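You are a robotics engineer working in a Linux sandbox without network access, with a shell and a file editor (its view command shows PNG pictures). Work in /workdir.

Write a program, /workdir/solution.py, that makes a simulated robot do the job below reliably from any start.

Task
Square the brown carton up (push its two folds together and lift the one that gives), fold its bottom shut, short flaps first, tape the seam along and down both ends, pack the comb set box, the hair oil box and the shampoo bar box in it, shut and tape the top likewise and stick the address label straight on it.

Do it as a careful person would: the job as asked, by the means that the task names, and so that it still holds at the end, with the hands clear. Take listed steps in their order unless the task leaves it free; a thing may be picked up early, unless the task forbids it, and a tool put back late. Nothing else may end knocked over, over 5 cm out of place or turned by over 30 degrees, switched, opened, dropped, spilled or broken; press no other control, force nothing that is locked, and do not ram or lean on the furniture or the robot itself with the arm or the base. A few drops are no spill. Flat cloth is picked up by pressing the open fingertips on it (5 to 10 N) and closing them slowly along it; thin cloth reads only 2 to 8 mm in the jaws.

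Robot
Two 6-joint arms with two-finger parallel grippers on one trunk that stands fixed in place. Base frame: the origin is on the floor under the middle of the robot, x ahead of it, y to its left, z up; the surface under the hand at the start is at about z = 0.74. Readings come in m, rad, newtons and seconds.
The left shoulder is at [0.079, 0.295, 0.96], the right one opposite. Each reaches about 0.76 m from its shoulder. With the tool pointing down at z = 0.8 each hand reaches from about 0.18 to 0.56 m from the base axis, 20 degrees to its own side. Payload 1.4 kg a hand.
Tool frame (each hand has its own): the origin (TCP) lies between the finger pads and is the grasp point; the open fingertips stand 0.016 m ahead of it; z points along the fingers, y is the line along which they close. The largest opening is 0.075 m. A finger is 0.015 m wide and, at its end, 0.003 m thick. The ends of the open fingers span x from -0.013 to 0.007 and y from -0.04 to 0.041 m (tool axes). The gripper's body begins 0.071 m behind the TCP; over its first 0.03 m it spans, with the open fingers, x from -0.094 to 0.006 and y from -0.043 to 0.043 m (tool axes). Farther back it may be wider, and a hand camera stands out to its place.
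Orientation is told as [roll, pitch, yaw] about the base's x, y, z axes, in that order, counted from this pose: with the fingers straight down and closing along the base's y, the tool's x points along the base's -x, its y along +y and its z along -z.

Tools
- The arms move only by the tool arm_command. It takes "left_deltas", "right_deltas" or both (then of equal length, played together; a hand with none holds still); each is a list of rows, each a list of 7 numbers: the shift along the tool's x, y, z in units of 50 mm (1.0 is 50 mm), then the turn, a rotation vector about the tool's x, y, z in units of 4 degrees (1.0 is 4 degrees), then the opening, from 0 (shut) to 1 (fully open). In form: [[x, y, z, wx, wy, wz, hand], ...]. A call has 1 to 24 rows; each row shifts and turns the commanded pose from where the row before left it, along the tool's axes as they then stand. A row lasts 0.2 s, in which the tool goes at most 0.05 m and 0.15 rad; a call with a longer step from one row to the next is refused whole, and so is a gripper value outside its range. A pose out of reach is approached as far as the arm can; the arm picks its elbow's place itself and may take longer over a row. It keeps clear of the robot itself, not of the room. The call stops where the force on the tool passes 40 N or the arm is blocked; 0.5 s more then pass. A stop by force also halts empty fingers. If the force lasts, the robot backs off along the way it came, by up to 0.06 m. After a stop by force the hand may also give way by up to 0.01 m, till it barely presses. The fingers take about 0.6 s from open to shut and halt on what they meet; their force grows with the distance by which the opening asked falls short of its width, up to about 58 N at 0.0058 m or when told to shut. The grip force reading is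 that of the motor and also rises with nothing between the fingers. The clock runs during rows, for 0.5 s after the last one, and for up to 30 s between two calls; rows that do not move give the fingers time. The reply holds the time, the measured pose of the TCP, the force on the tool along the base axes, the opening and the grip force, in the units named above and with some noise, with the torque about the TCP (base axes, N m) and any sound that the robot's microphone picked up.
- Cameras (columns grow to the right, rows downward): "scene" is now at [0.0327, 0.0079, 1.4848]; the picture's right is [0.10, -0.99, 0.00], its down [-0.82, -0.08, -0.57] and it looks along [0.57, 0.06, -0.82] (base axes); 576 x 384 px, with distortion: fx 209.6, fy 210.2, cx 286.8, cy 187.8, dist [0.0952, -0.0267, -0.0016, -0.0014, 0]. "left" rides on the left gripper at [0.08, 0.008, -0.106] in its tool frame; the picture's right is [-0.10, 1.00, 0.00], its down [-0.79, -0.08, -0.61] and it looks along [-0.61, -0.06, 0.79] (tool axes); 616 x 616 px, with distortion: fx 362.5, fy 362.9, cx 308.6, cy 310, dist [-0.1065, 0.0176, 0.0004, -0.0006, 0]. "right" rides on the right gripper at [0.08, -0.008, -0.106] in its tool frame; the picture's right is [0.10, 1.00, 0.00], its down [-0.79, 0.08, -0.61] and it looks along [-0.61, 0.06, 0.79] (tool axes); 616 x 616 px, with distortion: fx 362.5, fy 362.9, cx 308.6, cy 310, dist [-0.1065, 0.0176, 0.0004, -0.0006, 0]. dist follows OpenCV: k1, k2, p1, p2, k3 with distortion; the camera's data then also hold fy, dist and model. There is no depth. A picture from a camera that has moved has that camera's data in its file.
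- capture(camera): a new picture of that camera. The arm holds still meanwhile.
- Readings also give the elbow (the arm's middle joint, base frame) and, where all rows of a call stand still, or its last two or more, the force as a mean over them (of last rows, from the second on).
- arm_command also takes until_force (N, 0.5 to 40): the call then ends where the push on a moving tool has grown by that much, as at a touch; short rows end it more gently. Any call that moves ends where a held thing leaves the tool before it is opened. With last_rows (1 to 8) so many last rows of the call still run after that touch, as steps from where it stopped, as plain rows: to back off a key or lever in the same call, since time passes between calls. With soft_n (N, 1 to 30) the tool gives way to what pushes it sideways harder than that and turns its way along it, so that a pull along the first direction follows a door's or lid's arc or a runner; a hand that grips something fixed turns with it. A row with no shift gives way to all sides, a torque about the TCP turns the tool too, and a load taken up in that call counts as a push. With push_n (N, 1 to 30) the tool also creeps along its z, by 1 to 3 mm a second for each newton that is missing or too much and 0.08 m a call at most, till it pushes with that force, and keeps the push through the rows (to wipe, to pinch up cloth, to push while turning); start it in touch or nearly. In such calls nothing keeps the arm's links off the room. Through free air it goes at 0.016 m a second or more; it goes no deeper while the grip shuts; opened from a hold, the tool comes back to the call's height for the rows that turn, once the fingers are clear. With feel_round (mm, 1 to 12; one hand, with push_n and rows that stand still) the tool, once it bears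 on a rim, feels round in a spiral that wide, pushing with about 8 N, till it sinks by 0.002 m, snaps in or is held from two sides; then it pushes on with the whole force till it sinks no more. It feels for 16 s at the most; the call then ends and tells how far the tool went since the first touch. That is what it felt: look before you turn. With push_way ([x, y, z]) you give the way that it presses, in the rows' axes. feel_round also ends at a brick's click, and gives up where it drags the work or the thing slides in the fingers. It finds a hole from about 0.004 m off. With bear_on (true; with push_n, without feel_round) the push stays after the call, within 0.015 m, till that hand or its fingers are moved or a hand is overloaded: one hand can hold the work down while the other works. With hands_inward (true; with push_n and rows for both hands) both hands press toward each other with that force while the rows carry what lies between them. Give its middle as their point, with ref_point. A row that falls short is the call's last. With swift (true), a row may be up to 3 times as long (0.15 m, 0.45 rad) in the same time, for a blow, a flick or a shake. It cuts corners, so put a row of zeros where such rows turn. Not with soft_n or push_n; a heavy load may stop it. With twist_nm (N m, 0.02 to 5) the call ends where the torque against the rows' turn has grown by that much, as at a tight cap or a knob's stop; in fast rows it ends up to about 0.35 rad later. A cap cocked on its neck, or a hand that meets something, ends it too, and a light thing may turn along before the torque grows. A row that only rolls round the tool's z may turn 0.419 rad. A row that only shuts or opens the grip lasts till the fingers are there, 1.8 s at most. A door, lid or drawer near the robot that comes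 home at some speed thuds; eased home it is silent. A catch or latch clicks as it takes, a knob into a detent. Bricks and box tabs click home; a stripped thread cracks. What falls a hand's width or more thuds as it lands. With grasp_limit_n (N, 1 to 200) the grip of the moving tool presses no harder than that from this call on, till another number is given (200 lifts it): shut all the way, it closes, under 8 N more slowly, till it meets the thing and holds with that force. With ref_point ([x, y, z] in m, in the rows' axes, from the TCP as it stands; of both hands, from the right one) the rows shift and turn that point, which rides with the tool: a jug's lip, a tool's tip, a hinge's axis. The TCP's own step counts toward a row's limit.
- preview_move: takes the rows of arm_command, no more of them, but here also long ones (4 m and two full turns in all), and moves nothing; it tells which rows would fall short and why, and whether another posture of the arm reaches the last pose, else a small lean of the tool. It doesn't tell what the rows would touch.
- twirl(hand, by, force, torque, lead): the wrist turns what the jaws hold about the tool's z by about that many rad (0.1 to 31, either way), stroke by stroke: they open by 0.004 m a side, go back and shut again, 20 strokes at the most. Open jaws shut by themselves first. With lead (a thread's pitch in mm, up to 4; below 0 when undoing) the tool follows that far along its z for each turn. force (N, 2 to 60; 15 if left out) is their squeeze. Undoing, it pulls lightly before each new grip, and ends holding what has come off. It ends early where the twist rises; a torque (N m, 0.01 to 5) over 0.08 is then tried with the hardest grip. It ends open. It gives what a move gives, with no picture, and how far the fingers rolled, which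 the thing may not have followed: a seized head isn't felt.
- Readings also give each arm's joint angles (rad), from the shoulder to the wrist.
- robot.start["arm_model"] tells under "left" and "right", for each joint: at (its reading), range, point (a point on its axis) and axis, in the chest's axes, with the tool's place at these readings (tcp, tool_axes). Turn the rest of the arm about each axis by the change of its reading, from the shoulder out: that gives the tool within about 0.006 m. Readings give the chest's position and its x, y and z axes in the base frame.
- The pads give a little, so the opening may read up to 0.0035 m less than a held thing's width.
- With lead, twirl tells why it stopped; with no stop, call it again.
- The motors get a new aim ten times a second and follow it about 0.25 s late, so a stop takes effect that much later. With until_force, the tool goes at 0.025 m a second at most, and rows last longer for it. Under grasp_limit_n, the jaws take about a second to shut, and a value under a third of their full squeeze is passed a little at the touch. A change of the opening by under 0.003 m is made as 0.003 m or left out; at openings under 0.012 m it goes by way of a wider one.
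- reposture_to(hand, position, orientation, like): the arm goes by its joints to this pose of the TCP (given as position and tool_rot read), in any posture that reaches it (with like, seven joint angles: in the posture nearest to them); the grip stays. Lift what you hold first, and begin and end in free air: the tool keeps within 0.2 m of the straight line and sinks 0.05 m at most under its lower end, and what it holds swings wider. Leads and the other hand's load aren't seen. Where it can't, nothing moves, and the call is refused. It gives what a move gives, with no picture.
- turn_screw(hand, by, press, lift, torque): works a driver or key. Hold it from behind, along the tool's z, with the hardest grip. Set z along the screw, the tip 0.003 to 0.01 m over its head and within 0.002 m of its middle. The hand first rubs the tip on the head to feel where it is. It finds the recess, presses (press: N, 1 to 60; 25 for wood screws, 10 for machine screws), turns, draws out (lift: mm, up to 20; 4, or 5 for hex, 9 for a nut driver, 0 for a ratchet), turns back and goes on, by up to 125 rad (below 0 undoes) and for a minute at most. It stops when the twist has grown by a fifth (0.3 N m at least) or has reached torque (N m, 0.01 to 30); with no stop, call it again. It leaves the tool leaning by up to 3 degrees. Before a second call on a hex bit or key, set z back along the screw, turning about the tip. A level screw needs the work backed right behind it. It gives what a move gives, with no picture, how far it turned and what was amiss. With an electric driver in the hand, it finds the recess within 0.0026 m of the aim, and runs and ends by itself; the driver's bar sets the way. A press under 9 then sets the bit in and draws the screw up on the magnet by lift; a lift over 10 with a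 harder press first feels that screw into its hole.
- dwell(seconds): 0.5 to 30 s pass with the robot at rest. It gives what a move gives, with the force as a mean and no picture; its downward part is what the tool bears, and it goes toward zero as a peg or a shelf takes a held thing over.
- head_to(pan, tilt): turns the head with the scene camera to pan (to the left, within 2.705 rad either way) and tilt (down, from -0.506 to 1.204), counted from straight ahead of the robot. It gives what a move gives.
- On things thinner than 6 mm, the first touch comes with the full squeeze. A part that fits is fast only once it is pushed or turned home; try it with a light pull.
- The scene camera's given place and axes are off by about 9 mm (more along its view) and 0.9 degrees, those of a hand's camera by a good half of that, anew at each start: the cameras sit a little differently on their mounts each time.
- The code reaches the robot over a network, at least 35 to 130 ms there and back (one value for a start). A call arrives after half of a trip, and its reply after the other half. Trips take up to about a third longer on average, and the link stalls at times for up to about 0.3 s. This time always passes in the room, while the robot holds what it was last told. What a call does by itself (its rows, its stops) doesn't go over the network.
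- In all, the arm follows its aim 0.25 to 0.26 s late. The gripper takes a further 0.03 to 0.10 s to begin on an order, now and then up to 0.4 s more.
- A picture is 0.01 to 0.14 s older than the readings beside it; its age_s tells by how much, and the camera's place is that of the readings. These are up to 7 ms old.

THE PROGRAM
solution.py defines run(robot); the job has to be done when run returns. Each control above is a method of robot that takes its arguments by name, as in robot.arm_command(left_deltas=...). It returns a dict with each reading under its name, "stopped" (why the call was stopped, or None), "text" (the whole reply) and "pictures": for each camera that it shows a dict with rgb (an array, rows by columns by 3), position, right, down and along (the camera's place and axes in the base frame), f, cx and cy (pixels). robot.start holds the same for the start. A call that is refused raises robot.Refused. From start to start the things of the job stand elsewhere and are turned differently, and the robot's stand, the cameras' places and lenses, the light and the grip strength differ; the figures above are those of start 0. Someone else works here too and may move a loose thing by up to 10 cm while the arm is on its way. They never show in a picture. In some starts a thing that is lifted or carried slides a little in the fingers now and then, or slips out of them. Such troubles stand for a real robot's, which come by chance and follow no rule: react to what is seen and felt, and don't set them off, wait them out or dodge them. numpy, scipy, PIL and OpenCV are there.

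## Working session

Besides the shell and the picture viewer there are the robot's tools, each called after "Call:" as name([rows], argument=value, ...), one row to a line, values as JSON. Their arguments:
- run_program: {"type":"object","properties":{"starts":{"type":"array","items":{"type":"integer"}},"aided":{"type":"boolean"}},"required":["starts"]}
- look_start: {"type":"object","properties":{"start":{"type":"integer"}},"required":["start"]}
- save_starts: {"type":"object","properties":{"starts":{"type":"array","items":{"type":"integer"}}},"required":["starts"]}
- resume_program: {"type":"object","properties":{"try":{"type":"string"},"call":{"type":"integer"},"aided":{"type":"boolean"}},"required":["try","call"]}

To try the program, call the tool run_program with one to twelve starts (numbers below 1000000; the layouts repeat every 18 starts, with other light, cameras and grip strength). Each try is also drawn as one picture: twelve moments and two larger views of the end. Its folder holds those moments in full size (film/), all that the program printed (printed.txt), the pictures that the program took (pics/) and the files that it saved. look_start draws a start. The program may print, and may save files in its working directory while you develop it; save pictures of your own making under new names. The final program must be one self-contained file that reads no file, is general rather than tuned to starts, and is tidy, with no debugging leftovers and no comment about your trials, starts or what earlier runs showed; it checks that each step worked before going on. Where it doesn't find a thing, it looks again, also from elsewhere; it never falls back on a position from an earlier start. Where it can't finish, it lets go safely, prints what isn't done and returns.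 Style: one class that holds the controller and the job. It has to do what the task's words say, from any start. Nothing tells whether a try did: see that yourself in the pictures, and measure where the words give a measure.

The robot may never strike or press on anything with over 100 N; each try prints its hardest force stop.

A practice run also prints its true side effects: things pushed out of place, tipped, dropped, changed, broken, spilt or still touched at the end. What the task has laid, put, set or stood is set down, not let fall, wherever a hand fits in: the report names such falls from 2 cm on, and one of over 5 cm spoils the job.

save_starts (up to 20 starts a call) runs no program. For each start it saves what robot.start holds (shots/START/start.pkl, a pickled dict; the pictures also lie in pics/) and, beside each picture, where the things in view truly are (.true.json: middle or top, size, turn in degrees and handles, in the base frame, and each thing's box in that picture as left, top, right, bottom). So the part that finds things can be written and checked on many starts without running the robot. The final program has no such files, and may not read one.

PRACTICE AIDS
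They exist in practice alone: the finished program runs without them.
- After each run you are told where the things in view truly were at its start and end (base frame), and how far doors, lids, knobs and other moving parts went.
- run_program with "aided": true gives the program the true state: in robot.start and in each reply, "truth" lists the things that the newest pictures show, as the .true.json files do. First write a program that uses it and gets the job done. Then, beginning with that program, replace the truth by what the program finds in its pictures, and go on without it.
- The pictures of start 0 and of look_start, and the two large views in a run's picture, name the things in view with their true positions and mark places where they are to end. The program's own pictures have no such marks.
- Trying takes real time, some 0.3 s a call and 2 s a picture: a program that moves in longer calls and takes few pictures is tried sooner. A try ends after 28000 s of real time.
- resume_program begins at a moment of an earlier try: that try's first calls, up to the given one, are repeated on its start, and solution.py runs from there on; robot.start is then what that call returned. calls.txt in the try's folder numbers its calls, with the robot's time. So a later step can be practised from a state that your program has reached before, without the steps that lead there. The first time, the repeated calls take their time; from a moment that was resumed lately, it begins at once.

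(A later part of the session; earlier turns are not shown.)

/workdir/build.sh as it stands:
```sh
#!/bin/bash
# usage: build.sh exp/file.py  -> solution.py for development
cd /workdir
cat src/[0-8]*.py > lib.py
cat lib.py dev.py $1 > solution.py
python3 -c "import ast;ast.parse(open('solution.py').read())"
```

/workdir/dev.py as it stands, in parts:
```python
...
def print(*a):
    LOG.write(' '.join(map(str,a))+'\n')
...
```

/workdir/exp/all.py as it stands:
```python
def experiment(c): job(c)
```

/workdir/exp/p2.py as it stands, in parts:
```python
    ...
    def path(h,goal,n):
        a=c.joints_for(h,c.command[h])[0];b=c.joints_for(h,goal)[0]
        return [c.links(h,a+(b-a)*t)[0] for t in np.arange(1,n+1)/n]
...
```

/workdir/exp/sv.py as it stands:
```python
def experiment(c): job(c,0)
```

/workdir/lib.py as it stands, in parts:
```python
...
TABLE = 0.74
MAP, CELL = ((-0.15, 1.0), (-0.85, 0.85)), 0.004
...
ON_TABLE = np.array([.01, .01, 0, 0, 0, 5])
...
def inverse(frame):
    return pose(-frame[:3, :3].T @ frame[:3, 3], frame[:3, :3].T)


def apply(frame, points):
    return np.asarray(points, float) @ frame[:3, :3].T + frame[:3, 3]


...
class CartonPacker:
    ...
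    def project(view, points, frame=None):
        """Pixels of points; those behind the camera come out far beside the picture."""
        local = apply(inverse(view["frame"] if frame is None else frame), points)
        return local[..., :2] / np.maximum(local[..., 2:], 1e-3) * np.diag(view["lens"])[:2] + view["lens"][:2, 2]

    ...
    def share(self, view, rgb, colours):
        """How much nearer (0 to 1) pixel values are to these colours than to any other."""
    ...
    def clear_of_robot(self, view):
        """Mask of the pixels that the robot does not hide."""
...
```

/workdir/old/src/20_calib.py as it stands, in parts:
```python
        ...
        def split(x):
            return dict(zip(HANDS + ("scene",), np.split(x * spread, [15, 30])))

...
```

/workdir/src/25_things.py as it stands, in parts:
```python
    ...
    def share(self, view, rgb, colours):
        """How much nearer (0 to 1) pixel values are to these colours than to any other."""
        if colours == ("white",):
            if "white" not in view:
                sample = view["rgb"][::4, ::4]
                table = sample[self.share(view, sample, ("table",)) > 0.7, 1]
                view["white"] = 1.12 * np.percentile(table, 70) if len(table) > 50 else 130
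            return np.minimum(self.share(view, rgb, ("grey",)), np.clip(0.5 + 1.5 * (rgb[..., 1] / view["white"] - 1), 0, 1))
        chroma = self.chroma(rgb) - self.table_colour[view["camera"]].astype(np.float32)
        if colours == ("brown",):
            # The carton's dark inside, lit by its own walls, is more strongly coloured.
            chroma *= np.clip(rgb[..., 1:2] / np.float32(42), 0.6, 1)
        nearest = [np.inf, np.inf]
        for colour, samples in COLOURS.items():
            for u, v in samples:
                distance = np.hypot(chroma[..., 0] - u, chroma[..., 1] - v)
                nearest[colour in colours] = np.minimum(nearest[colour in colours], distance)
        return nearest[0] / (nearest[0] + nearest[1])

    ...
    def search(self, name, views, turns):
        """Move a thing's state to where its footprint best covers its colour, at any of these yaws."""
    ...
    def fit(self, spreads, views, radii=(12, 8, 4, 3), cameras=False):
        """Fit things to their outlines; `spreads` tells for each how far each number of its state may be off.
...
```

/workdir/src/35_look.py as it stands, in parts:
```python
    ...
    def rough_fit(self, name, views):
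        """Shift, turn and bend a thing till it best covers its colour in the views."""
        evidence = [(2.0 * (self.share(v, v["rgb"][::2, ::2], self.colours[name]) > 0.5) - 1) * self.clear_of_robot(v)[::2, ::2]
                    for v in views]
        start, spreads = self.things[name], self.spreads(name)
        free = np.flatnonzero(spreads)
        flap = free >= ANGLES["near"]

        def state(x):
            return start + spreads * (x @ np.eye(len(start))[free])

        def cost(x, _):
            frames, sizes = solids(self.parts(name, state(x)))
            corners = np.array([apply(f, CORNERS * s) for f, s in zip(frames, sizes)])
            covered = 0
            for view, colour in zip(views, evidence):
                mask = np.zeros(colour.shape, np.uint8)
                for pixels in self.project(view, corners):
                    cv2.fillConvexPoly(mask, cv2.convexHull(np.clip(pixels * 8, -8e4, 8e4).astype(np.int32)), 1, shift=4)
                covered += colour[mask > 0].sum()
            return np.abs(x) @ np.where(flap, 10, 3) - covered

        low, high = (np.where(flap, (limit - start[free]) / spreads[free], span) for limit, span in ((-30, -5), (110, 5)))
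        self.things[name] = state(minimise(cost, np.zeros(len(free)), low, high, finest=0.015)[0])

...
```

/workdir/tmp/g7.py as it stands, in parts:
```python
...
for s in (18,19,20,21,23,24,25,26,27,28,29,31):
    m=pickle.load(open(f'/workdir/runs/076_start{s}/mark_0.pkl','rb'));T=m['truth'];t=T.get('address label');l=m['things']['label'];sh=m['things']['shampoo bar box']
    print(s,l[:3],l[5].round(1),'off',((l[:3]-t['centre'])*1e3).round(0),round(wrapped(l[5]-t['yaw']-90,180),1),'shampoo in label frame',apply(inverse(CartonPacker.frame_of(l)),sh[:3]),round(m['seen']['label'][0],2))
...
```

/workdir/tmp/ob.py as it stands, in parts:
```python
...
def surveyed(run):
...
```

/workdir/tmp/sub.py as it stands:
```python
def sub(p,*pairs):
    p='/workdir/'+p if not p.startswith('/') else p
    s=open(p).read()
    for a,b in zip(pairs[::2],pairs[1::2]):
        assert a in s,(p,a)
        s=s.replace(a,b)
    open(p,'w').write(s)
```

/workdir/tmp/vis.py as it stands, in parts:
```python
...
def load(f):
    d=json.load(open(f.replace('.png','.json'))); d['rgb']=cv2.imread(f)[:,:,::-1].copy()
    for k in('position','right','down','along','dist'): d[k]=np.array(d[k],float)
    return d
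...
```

View /workdir/tmp/m.png

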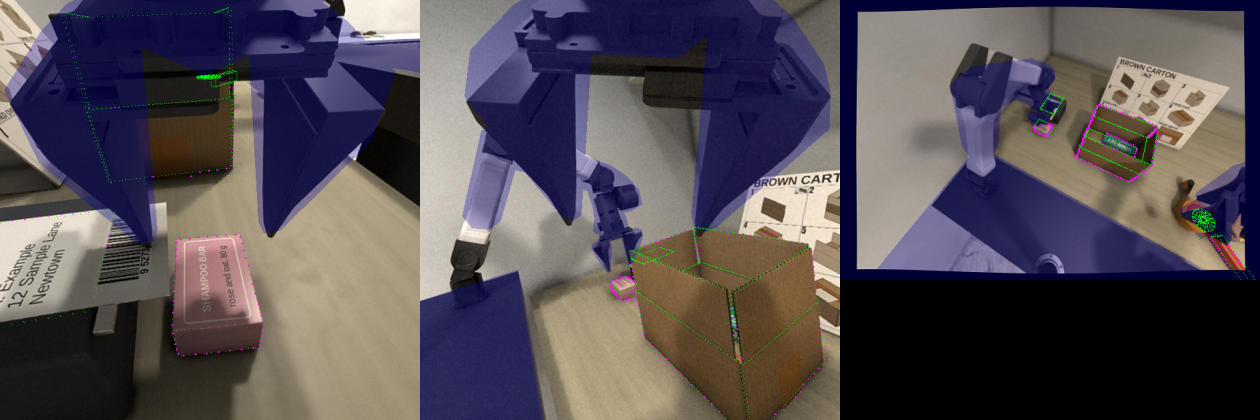

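```bash
cd /workdir && sed -n 1,29p src/30_survey.py | cut -c1-200; sed -n 124,160p src/25_things.py | cut -c1-200; sed -n 193,250p src/25_things.py | cut -c1-200
```

```text
    # ------------------------------------------------------------------ the room

    def survey(self):
        """Look at the table from all sides, calibrate the robot on those views and find everything."""
        views = []
        for angles in (REST,) + SURVEY + (REST,):
            self.move(**{h: [(f, FULL_OPENING) for f in self.by_joints(h, self.motor_angles(h, self.aim[h]), np.radians(angles))]
                         for h in HANDS}, speed=1.25)
            views += self.looks(*(CAMERAS if angles in (REST, SURVEY[1], SURVEY[4], SURVEY[8]) else HANDS))
        self.take_in(views)

    def take_in(self, views):
        self.balance(views)
        self.calibrate(views)
        self.things["carton"] = np.r_[0, 0, TABLE, 0, 0, 0, 2, np.zeros(4)]
        self.search("carton", views, range(-88, 90, 4))
        for name, height in [("gun", 0), ("label", 0.075)] + [(n, size[2] / 2) for n, size in BOXES.items()]:
            self.things[name] = np.array([0, 0, TABLE + height, 0, 0, 0])
            self.search(name, views, self.things["carton"][5] + np.arange(-90, 270 if name == "gun" else 90, 5))
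            self.rough_fit(name, views[::3])
        spreads = {n: np.r_[ON_TABLE, np.zeros(len(state) - 6)] for n, state in self.things.items()}
        self.fit(spreads, views, (8, 4))
        self.note_feeder()
        self.seen = self.fit(spreads, views, (6, 4, 3), cameras=True)
        self.note_feeder()
        self.map_room(views)
        self.last_seen = {name: (self.stance, state) for name, state in self.things.items()}

            for points in groups:
                ahead = points[apply(inverse(view["frame"]), points)[:, 2] > 0.02]
                if len(ahead) > 2:
                    cv2.fillConvexPoly(view["clear"], cv2.convexHull(self.project(view, ahead).astype(np.int32)), 0)
        return view["clear"]

    def sample(self, view, pixels):
        """Values at a grid of pixels, and which of them show something besides the robot."""
        pixels = np.clip(pixels, -9, 2000).astype(np.float32)
        rgb = cv2.remap(view["rgb"].astype(np.float32), pixels, None, cv2.INTER_LINEAR)
        return rgb, cv2.remap(self.clear_of_robot(view), pixels, None, cv2.INTER_NEAREST) > 0

    @staticmethod
    def grid(xs, ys, height):
        return np.stack(np.meshgrid(np.arange(*xs, CELL), np.arange(*ys, CELL), height, indexing="ij"), -1)[:, :, 0]

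    def top_view(self, views, colours, height):
        """A map of one height: from +1 where all views show these colours to -1 where none does."""
        grid = self.grid(*MAP, height)
        hits, seen = np.zeros((2,) + grid.shape[:2], np.float32)
        for view in views:
            rgb, clear = self.sample(view, self.project(view, grid))
            hits[clear] += self.share(view, rgb[clear], colours) > 0.5
            seen += clear
        return (2 * hits - seen) / (seen + 0.2)

    def best_match(self, evidence, template, turns):
        """Score, x, y and yaw at which a square template fits a map best."""
        best, middle = (-np.inf,), (len(template) - 1) / 2
        for yaw in turns:
            turn = cv2.getRotationMatrix2D((middle, middle), float(yaw), 1)
            score = cv2.filter2D(evidence, -1, cv2.warpAffine(template.astype(np.float32), turn, template.shape),
                                 borderType=cv2.BORDER_CONSTANT)
            i, j = np.unravel_index(score.argmax(), score.shape)
            best = max(best, (score[i, j] / np.abs(template).sum(), MAP[0][0] + i * CELL, MAP[1][0] + j * CELL, yaw))
        return best

        hidden = first_hit(origin, self.sight_lines(view, pixels[keep]) @ axes.T, *self.surroundings(name))
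        keep = keep[hidden > np.linalg.norm(points[keep] - origin, axis=1) - 0.012]
        if len(keep) == 0:
            return 0, keep, local[keep], normals[keep], pixels[keep]
        offsets = np.arange(-radius - 4, radius + 4.1, 0.5)
        rgb, clear = self.sample(view, pixels[keep, None] + offsets[:, None] * normals[keep, None])
        total = np.cumsum(np.clip(2 * self.share(view, cv2.blur(rgb, (2, 1)), colours) - 0.5, 0, 1), axis=1)
        drop = (2 * total[:, 8:-8] - total[:, :-16] - total[:, 16:]) / 8
        best = np.argmax(drop - 0.25 * (offsets[8:-8] / radius) ** 2, axis=1)
        rows = np.arange(len(keep))
        slope = np.sum((rgb[:, 2:] - rgb[:, :-2]) ** 2, axis=2)
        near = best[:, None] + 7 + np.arange(-3, 4)
        weights = slope[rows[:, None], near] ** 2 + 1e-9
        offset = np.sum(offsets[near + 1] * weights, axis=1) / weights.sum(1)
        in_sight = clear[:, 2 * radius:2 * radius + 17].all(1)
        found = clear[rows[:, None], best[:, None] + np.arange(17)].all(1) & (drop[rows, best] > 0.4)
        keep = keep[found]
        return in_sight.sum(), part[keep], local[keep], normals[keep], pixels[keep] + offset[found, None] * normals[keep]

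    def fit(self, spreads, views, radii=(12, 8, 4, 3), cameras=False):
        """Fit things to their outlines; `spreads` tells for each how far each number of its state may be off.

        With `cameras`, the robot's errors are fitted too. Returns for each thing the part of its outline that was
        found where it now belongs, and how many points that are.
        """
        prior = {n: self.things[n] for n in spreads}
        free = {n: np.flatnonzero(spreads[n]) for n in spreads}
        cuts = np.cumsum([len(f) for f in free.values()])
        x = np.r_[np.zeros(cuts[-1]), np.concatenate([self.errors[c] for c in CAMERAS]) / ERROR_SPREAD if cameras else []]

        def states(x):
            changed = {n: prior[n].copy() for n in spreads}
            for n, change in zip(spreads, np.split(x, cuts)):
                changed[n][free[n]] += change * np.array(spreads[n])[free[n]]
            return changed

        def misses(x):
            frames = {n: solids(self.parts(n, state))[0] for n, state in states(x).items()}
            errors = self.split_errors(x[cuts[-1]:]) if cameras else None
            eyes = [self.camera_frame(v, errors) if cameras else v["frame"] for v in views]
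            return np.concatenate([np.sum((self.project(views[i], placed(frames[n][part], local), eyes[i]) - pixels) * normals, 1)
                                   for i, n, _, part, local, normals, pixels in sights])

        def residuals(x):
            return np.r_[misses(x) * trust / 2, x[:cuts[-1]], self.error_prior(x[cuts[-1]:]) if cameras else []]

        for radius in radii:
            sights = [(i, n, *self.outline(v, n, radius, self.colours[n])) for i, v in enumerate(views) for n in spreads]
            for scale in (radius / 2, radius / 5):
                trust = 1 / np.sqrt(1 + (misses(x) / scale) ** 2) ** 1.5
                x = x + newton_step(residuals, x)
            self.things.update(states(x))
            if cameras:
                self.adopt_errors(x[cuts[-1]:], views)
        agree = np.abs(misses(x)) < 2
        owner = np.repeat([s[1] for s in sights], [len(s[3]) for s in sights])
        return {n: (agree[owner == n].sum() / (1 + sum(s[2] for s in sights if s[1] == n)), agree[owner == n].sum()) for n in spreads}
```

```bash
cd /workdir/tmp && cat > g8.py <<'EOF'
from ob import *
rows=[]
for s in (26,27):
    c,V=surveyed(f'076_start{s}');t=pickle.load(open(f'/workdir/runs/076_start{s}/mark_0.pkl','rb'))['truth']['address label']
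    P=np.array(t['centre']);ims=[]
    for v in V:
        px=c.project(v,P[None])[0];d=apply(inverse(v['frame']),P)
        if d[2]>0 and np.all(px>60) and np.all(px<np.array(v['rgb'].shape[1::-1])-60) and c.clear_of_robot(v)[int(px[1]),int(px[0])]:
            r=int(np.clip(.11*(363 if v['camera']!='scene' else 210)/d[2],20,200));im=np.pad(v['rgb'],((200,200),(200,200),(0,0)));sh=np.pad(c.share(v,v['rgb'],('white',)),200)
            sl=np.s_[int(px[1])+200-r:int(px[1])+200+r,int(px[0])+200-r:int(px[0])+200+r]
            ims.append(np.vstack([cv2.resize(im[sl],(150,150)),cv2.resize(np.repeat((sh[sl]*255).astype(np.uint8)[...,None],3,2),(150,150))]))
    print(s,len(ims));ims=ims[:9];rows.append(np.hstack(ims+[ims[0]*0]*(9-len(ims))))
cv2.imwrite('m.png',np.vstack(rows)[...,::-1])
EOF
python3 g8.py
```

```text
26 14
27 21
```

View /workdir/tmp/m.png

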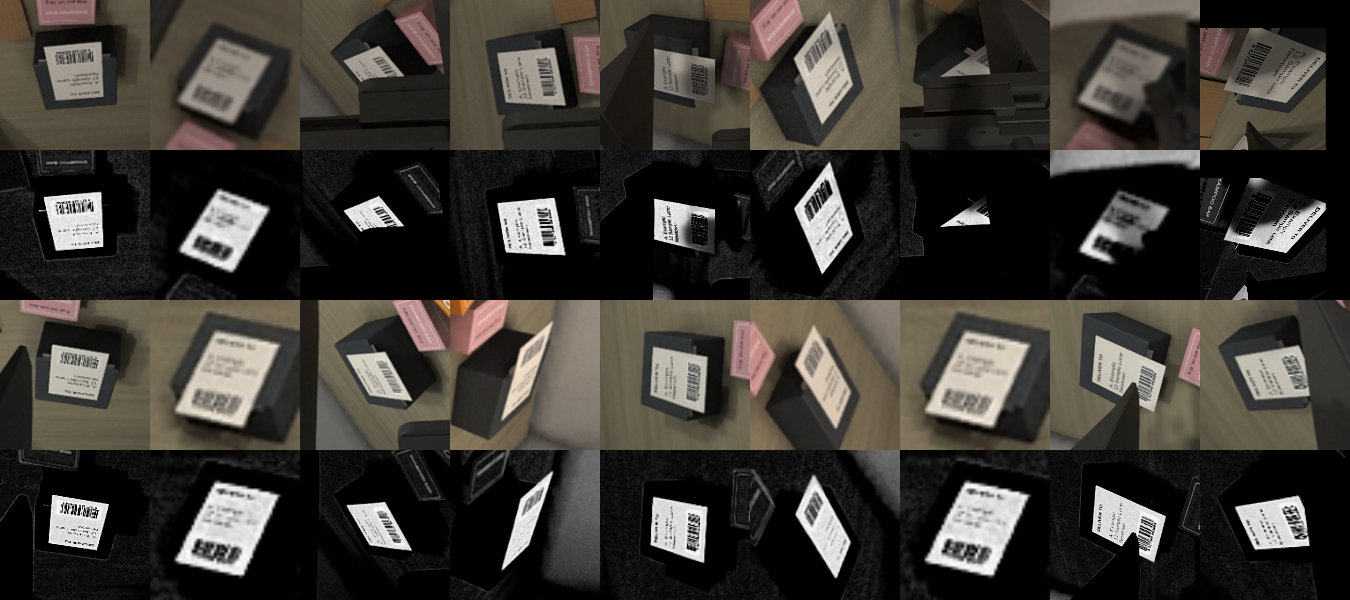

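```bash
cd /workdir && grep -hE "(SEE|glance).*q \[[0-9.]+, " runs/076_start{18,20,21,26,29,31}/log.txt | cut -c1-150 | head; python3 - <<'EOF'
import sys;sys.path.insert(0,'tmp')
from sub import sub
sub('src/25_things.py','''    def top_view(self, views, colours, height):''','''    def patches(self, view, rgb, colours):
        """Where a picture shows these colours; print on white counts as white."""
        mask = np.uint8(self.share(view, rgb, colours) > 0.5)
        return cv2.morphologyEx(mask, cv2.MORPH_CLOSE, np.ones((5, 5))) if colours == ("white",) else mask

    def top_view(self, views, colours, height):''',
'''            hits[clear] += self.share(view, rgb[clear], colours) > 0.5
''','''            hits += clear * self.patches(view, rgb, colours)
''')
sub('src/35_look.py','''        evidence = [(2.0 * (self.share(v, v["rgb"][::2, ::2], self.colours[name]) > 0.5) - 1) * self.clear_of_robot(v)[::2, ::2]
                    for v in views]''','''        evidence = [(2.0 * self.patches(v, v["rgb"][::2, ::2], self.colours[name]) - 1) * self.clear_of_robot(v)[::2, ::2] for v in views]''')
EOF
./build.sh exp/all.py; cat > tmp/g9.py <<'EOF'
from ob import *
for run in sys.argv[1:]:
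    run=run.split('/')[-1];c,V=surveyed(run);t=pickle.load(open(f'/workdir/runs/{run}/mark_0.pkl','rb'))['truth']['address label']
    c.fixtures={};c.things={k:c.things[k] for k in('carton','gun')};n='label';c.things[n]=np.array([0,0,TABLE+.075,0,0,0.]);sc=[]
    bm=c.best_match
    def b(e,T,turns):
        r=bm(e,T,turns);e=e.copy();i,j=int((r[1]-MAP[0][0])/CELL),int((r[2]-MAP[1][0])/CELL);e[max(0,i-20):i+20,max(0,j-20):j+20]=-1;sc.extend([r[0],bm(e,T,turns)[0]]);return r
    c.best_match=b;c.search(n,V,c.things['carton'][5]+np.arange(-90,90,5));o=lambda:((c.things[n][:2]-t['centre'][:2])*1e3).round(0);a=o();c.rough_fit(n,V[::3]);b_=o()
    q=c.fit({n:ON_TABLE},V,(8,4,3))[n][0];print(run,np.round(sc,2),a,b_,o(),round(q,2))
EOF
cd tmp; python3 g9.py ../runs/076_start* > a.txt & python3 g9.py ../runs/073_start* > b.txt; wait; cat a.txt b.txt
```

```text
076_start18 [0.87 0.52] [0. 4.] [-4.  2.] [-4.  2.] 0.91
076_start19 [0.85 0.52] [4. 7.] [-1.  3.] [-2.  4.] 0.93
076_start20 [0.85 0.51] [7. 3.] [1. 1.] [0. 1.] 0.91
076_start21 [0.88 0.51] [7. 1.] [2. 1.] [-0.  0.] 0.95
076_start23 [0.85 0.57] [2. 6.] [-3.  5.] [-3.  6.] 0.94
076_start24 [0.85 0.52] [5. 8.] [1. 8.] [-0.  7.] 0.96
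076_start25 [0.89 0.5 ] [1. 9.] [-4.  5.] [-5.  4.] 0.96
076_start26 [0.66 0.49] [0. 3.] [-2.  1.] [-5.  1.] 0.83
076_start27 [0.84 0.62] [7. 1.] [1. 1.] [0. 1.] 0.95
076_start28 [0.78 0.49] [1. 5.] [-2.  3.] [-3.  3.] 0.89
076_start29 [0.79 0.51] [7. 2.] [ 1. -0.] [1. 1.] 0.92
076_start31 [0.79 0.49] [2. 3.] [-3. -0.] [-3. -0.] 0.89
073_start1 [0.85 0.51] [4. 7.] [-0.  4.] [-2.  4.] 0.92
073_start11 [0.79 0.51] [7. 2.] [-0.  0.] [-0.  2.] 0.93
073_start12 [0.87 0.52] [3. 7.] [-1.  4.] [-2.  4.] 0.93
073_start15 [0.79 0.52] [4. 4.] [-2.  3.] [-1.  3.] 0.85
073_start2 [0.85 0.53] [ 3. 11.] [-2.  6.] [-2.  7.] 0.93
073_start5 [0.87 0.48] [2. 6.] [-3.  4.] [-2.  4.] 0.93
073_start6 [0.84 0.57] [5. 8.] [-0.  6.] [-2.  5.] 0.95
073_start7 [0.85 0.54] [1. 9.] [-6.  6.] [-7.  4.] 0.92
073_start8 [0.65 0.49] [4. 3.] [34.  1.] [33.  0.] 0.43
073_start9 [0.84 0.49] [7. 1.] [-0.  2.] [0. 2.] 0.93
```

```bash
cd /workdir && sed -i 's/view\["white"\] = 1.12 \* np.percentile(table, 70) if len(table) > 50 else 130/view["white"] = 0.75 * np.percentile(table, 70) if len(table) > 50 else 90/' src/25_things.py && ./build.sh exp/all.py; cd tmp; python3 g9.py ../runs/076_start* > a.txt & python3 g9.py ../runs/073_start{8,15,9,5} ../runs/068_start* > b.txt 2>&1; wait; cat a.txt b.txt | cut -c1-100
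```

```text
076_start18 [0.87 0.52] [0. 4.] [-4.  2.] [-4.  2.] 0.91
076_start19 [0.87 0.52] [4. 7.] [-1.  3.] [-2.  4.] 0.94
076_start20 [0.85 0.53] [7. 3.] [1. 1.] [0. 1.] 0.91
076_start21 [0.89 0.52] [7. 1.] [1. 0.] [-0.  0.] 0.94
076_start23 [0.88 0.5 ] [2. 6.] [-3.  5.] [-3.  6.] 0.95
076_start24 [0.84 0.54] [5. 8.] [-0.  7.] [-1.  7.] 0.95
076_start25 [0.88 0.57] [1. 5.] [-4.  4.] [-5.  4.] 0.96
076_start26 [0.81 0.53] [0. 3.] [-5.  1.] [-5.  1.] 0.9
076_start27 [0.87 0.52] [7. 1.] [-0.  1.] [-0.  1.] 0.96
076_start28 [0.85 0.49] [1. 5.] [-2.  3.] [-3.  3.] 0.92
076_start29 [0.86 0.51] [7. 2.] [1. 1.] [1. 1.] 0.95
076_start31 [0.86 0.5 ] [2. 3.] [-4. -1.] [-3. -0.] 0.93
073_start8 [0.76 0.49] [4. 3.] [-2. -1.] [-2. -1.] 0.84
073_start15 [0.88 0.56] [4. 4.] [-1.  3.] [-2.  3.] 0.92
073_start9 [0.86 0.51] [7. 1.] [1. 2.] [-0.  2.] 0.93
073_start5 [0.89 0.52] [2. 6.] [-2.  3.] [-2.  4.] 0.94
Traceback (most recent call last):
  File "/workdir/tmp/g9.py", line 3, in <module>
    run=run.split('/')[-1];c,V=surveyed(run);t=pickle.load(open(f'/workdir/runs/{run}/mark_0.pkl','r
                               ~~~~~~~~^^^^^
  File "/workdir/tmp/ob.py", line 21, in surveyed
    c=CartonPacker(R_);m=pickle.load(open(d+'/mark_0.pkl','rb'));c.__dict__.update({k:m[k] for k in(
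                                     ~~~~^^^^^^^^^^^^^^^^^^^^^^
FileNotFoundError: [Errno 2] No such file or directory: '/workdir/runs/068_start13/mark_0.pkl'
```

```bash
cd /workdir && python3 - <<'EOF'
import re,glob,numpy as np
for f in sorted(glob.glob('runs/076_start*/log.txt')):
    L=open(f).read().split('\n');out=[]
    for i,l in enumerate(L):
        if '.#' in l and 'tape_seam+28' in l:
            g=[x for x in L[:i] if 'glance' in x][-1];yaw=np.radians(float(re.search(r'\] ([-\d.]+) \[',g)[1]));Yc=np.array([-np.sin(yaw),np.cos(yaw),0])
            def m(tag,n=0):
                x=[x for x in L[i-4:i+30] if '.#' in x and tag in x]
                return np.array(re.search(r'r miss \[(.*?)\]',x[n])[1].split(),float) if len(x)>n else np.full(3,np.nan)
            off=np.array(re.search(r'off \[(.*?)\]',g)[1].split(),float)
            out.append(f"({m('+28')@Yc:.0f} {m('+29')@Yc:.0f} far {m('+38')@Yc:.0f} top {m('lead',1)[2]:.0f} off {off@Yc[:2]:.0f})")
    print(f[14:16],*out)
EOF
```

```text
18 (9 4 far -1 top 2 off -1)
19 (10 4 far -1 top -0 off -0) (11 4 far 1 top -1 off -0) (9 3 far -2 top 0 off 0)
20 (11 4 far -1 top 0 off -4)
21 (10 6 far -1 top 1 off -4)
23 (11 4 far 0 top -0 off -1) (11 3 far 1 top -0 off -2) (9 3 far -3 top -1 off 1) (10 1 far -2 top -1 off 1) (9 2 far -3 top -2 off 2)
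24 (11 4 far 2 top 3 off -2) (11 6 far 1 top -0 off -2) (9 3 far -9 top -2 off -1) (8 3 far -3 top -1 off -1) (8 3 far -3 top -1 off -0) (9 2 far -3 top 0 off 1)
25 (18 8 far nan top nan off -2) (11 3 far -1 top 1 off -1)
26 (9 3 far -3 top -1 off 1)
27 (16 8 far 2 top 0 off -3)
28 (11 4 far -4 top 5 off -1) (10 2 far -1 top 1 off 3)
29 (11 5 far 3 top 2 off -5)
31 (9 2 far 1 top 1 off -2)
```

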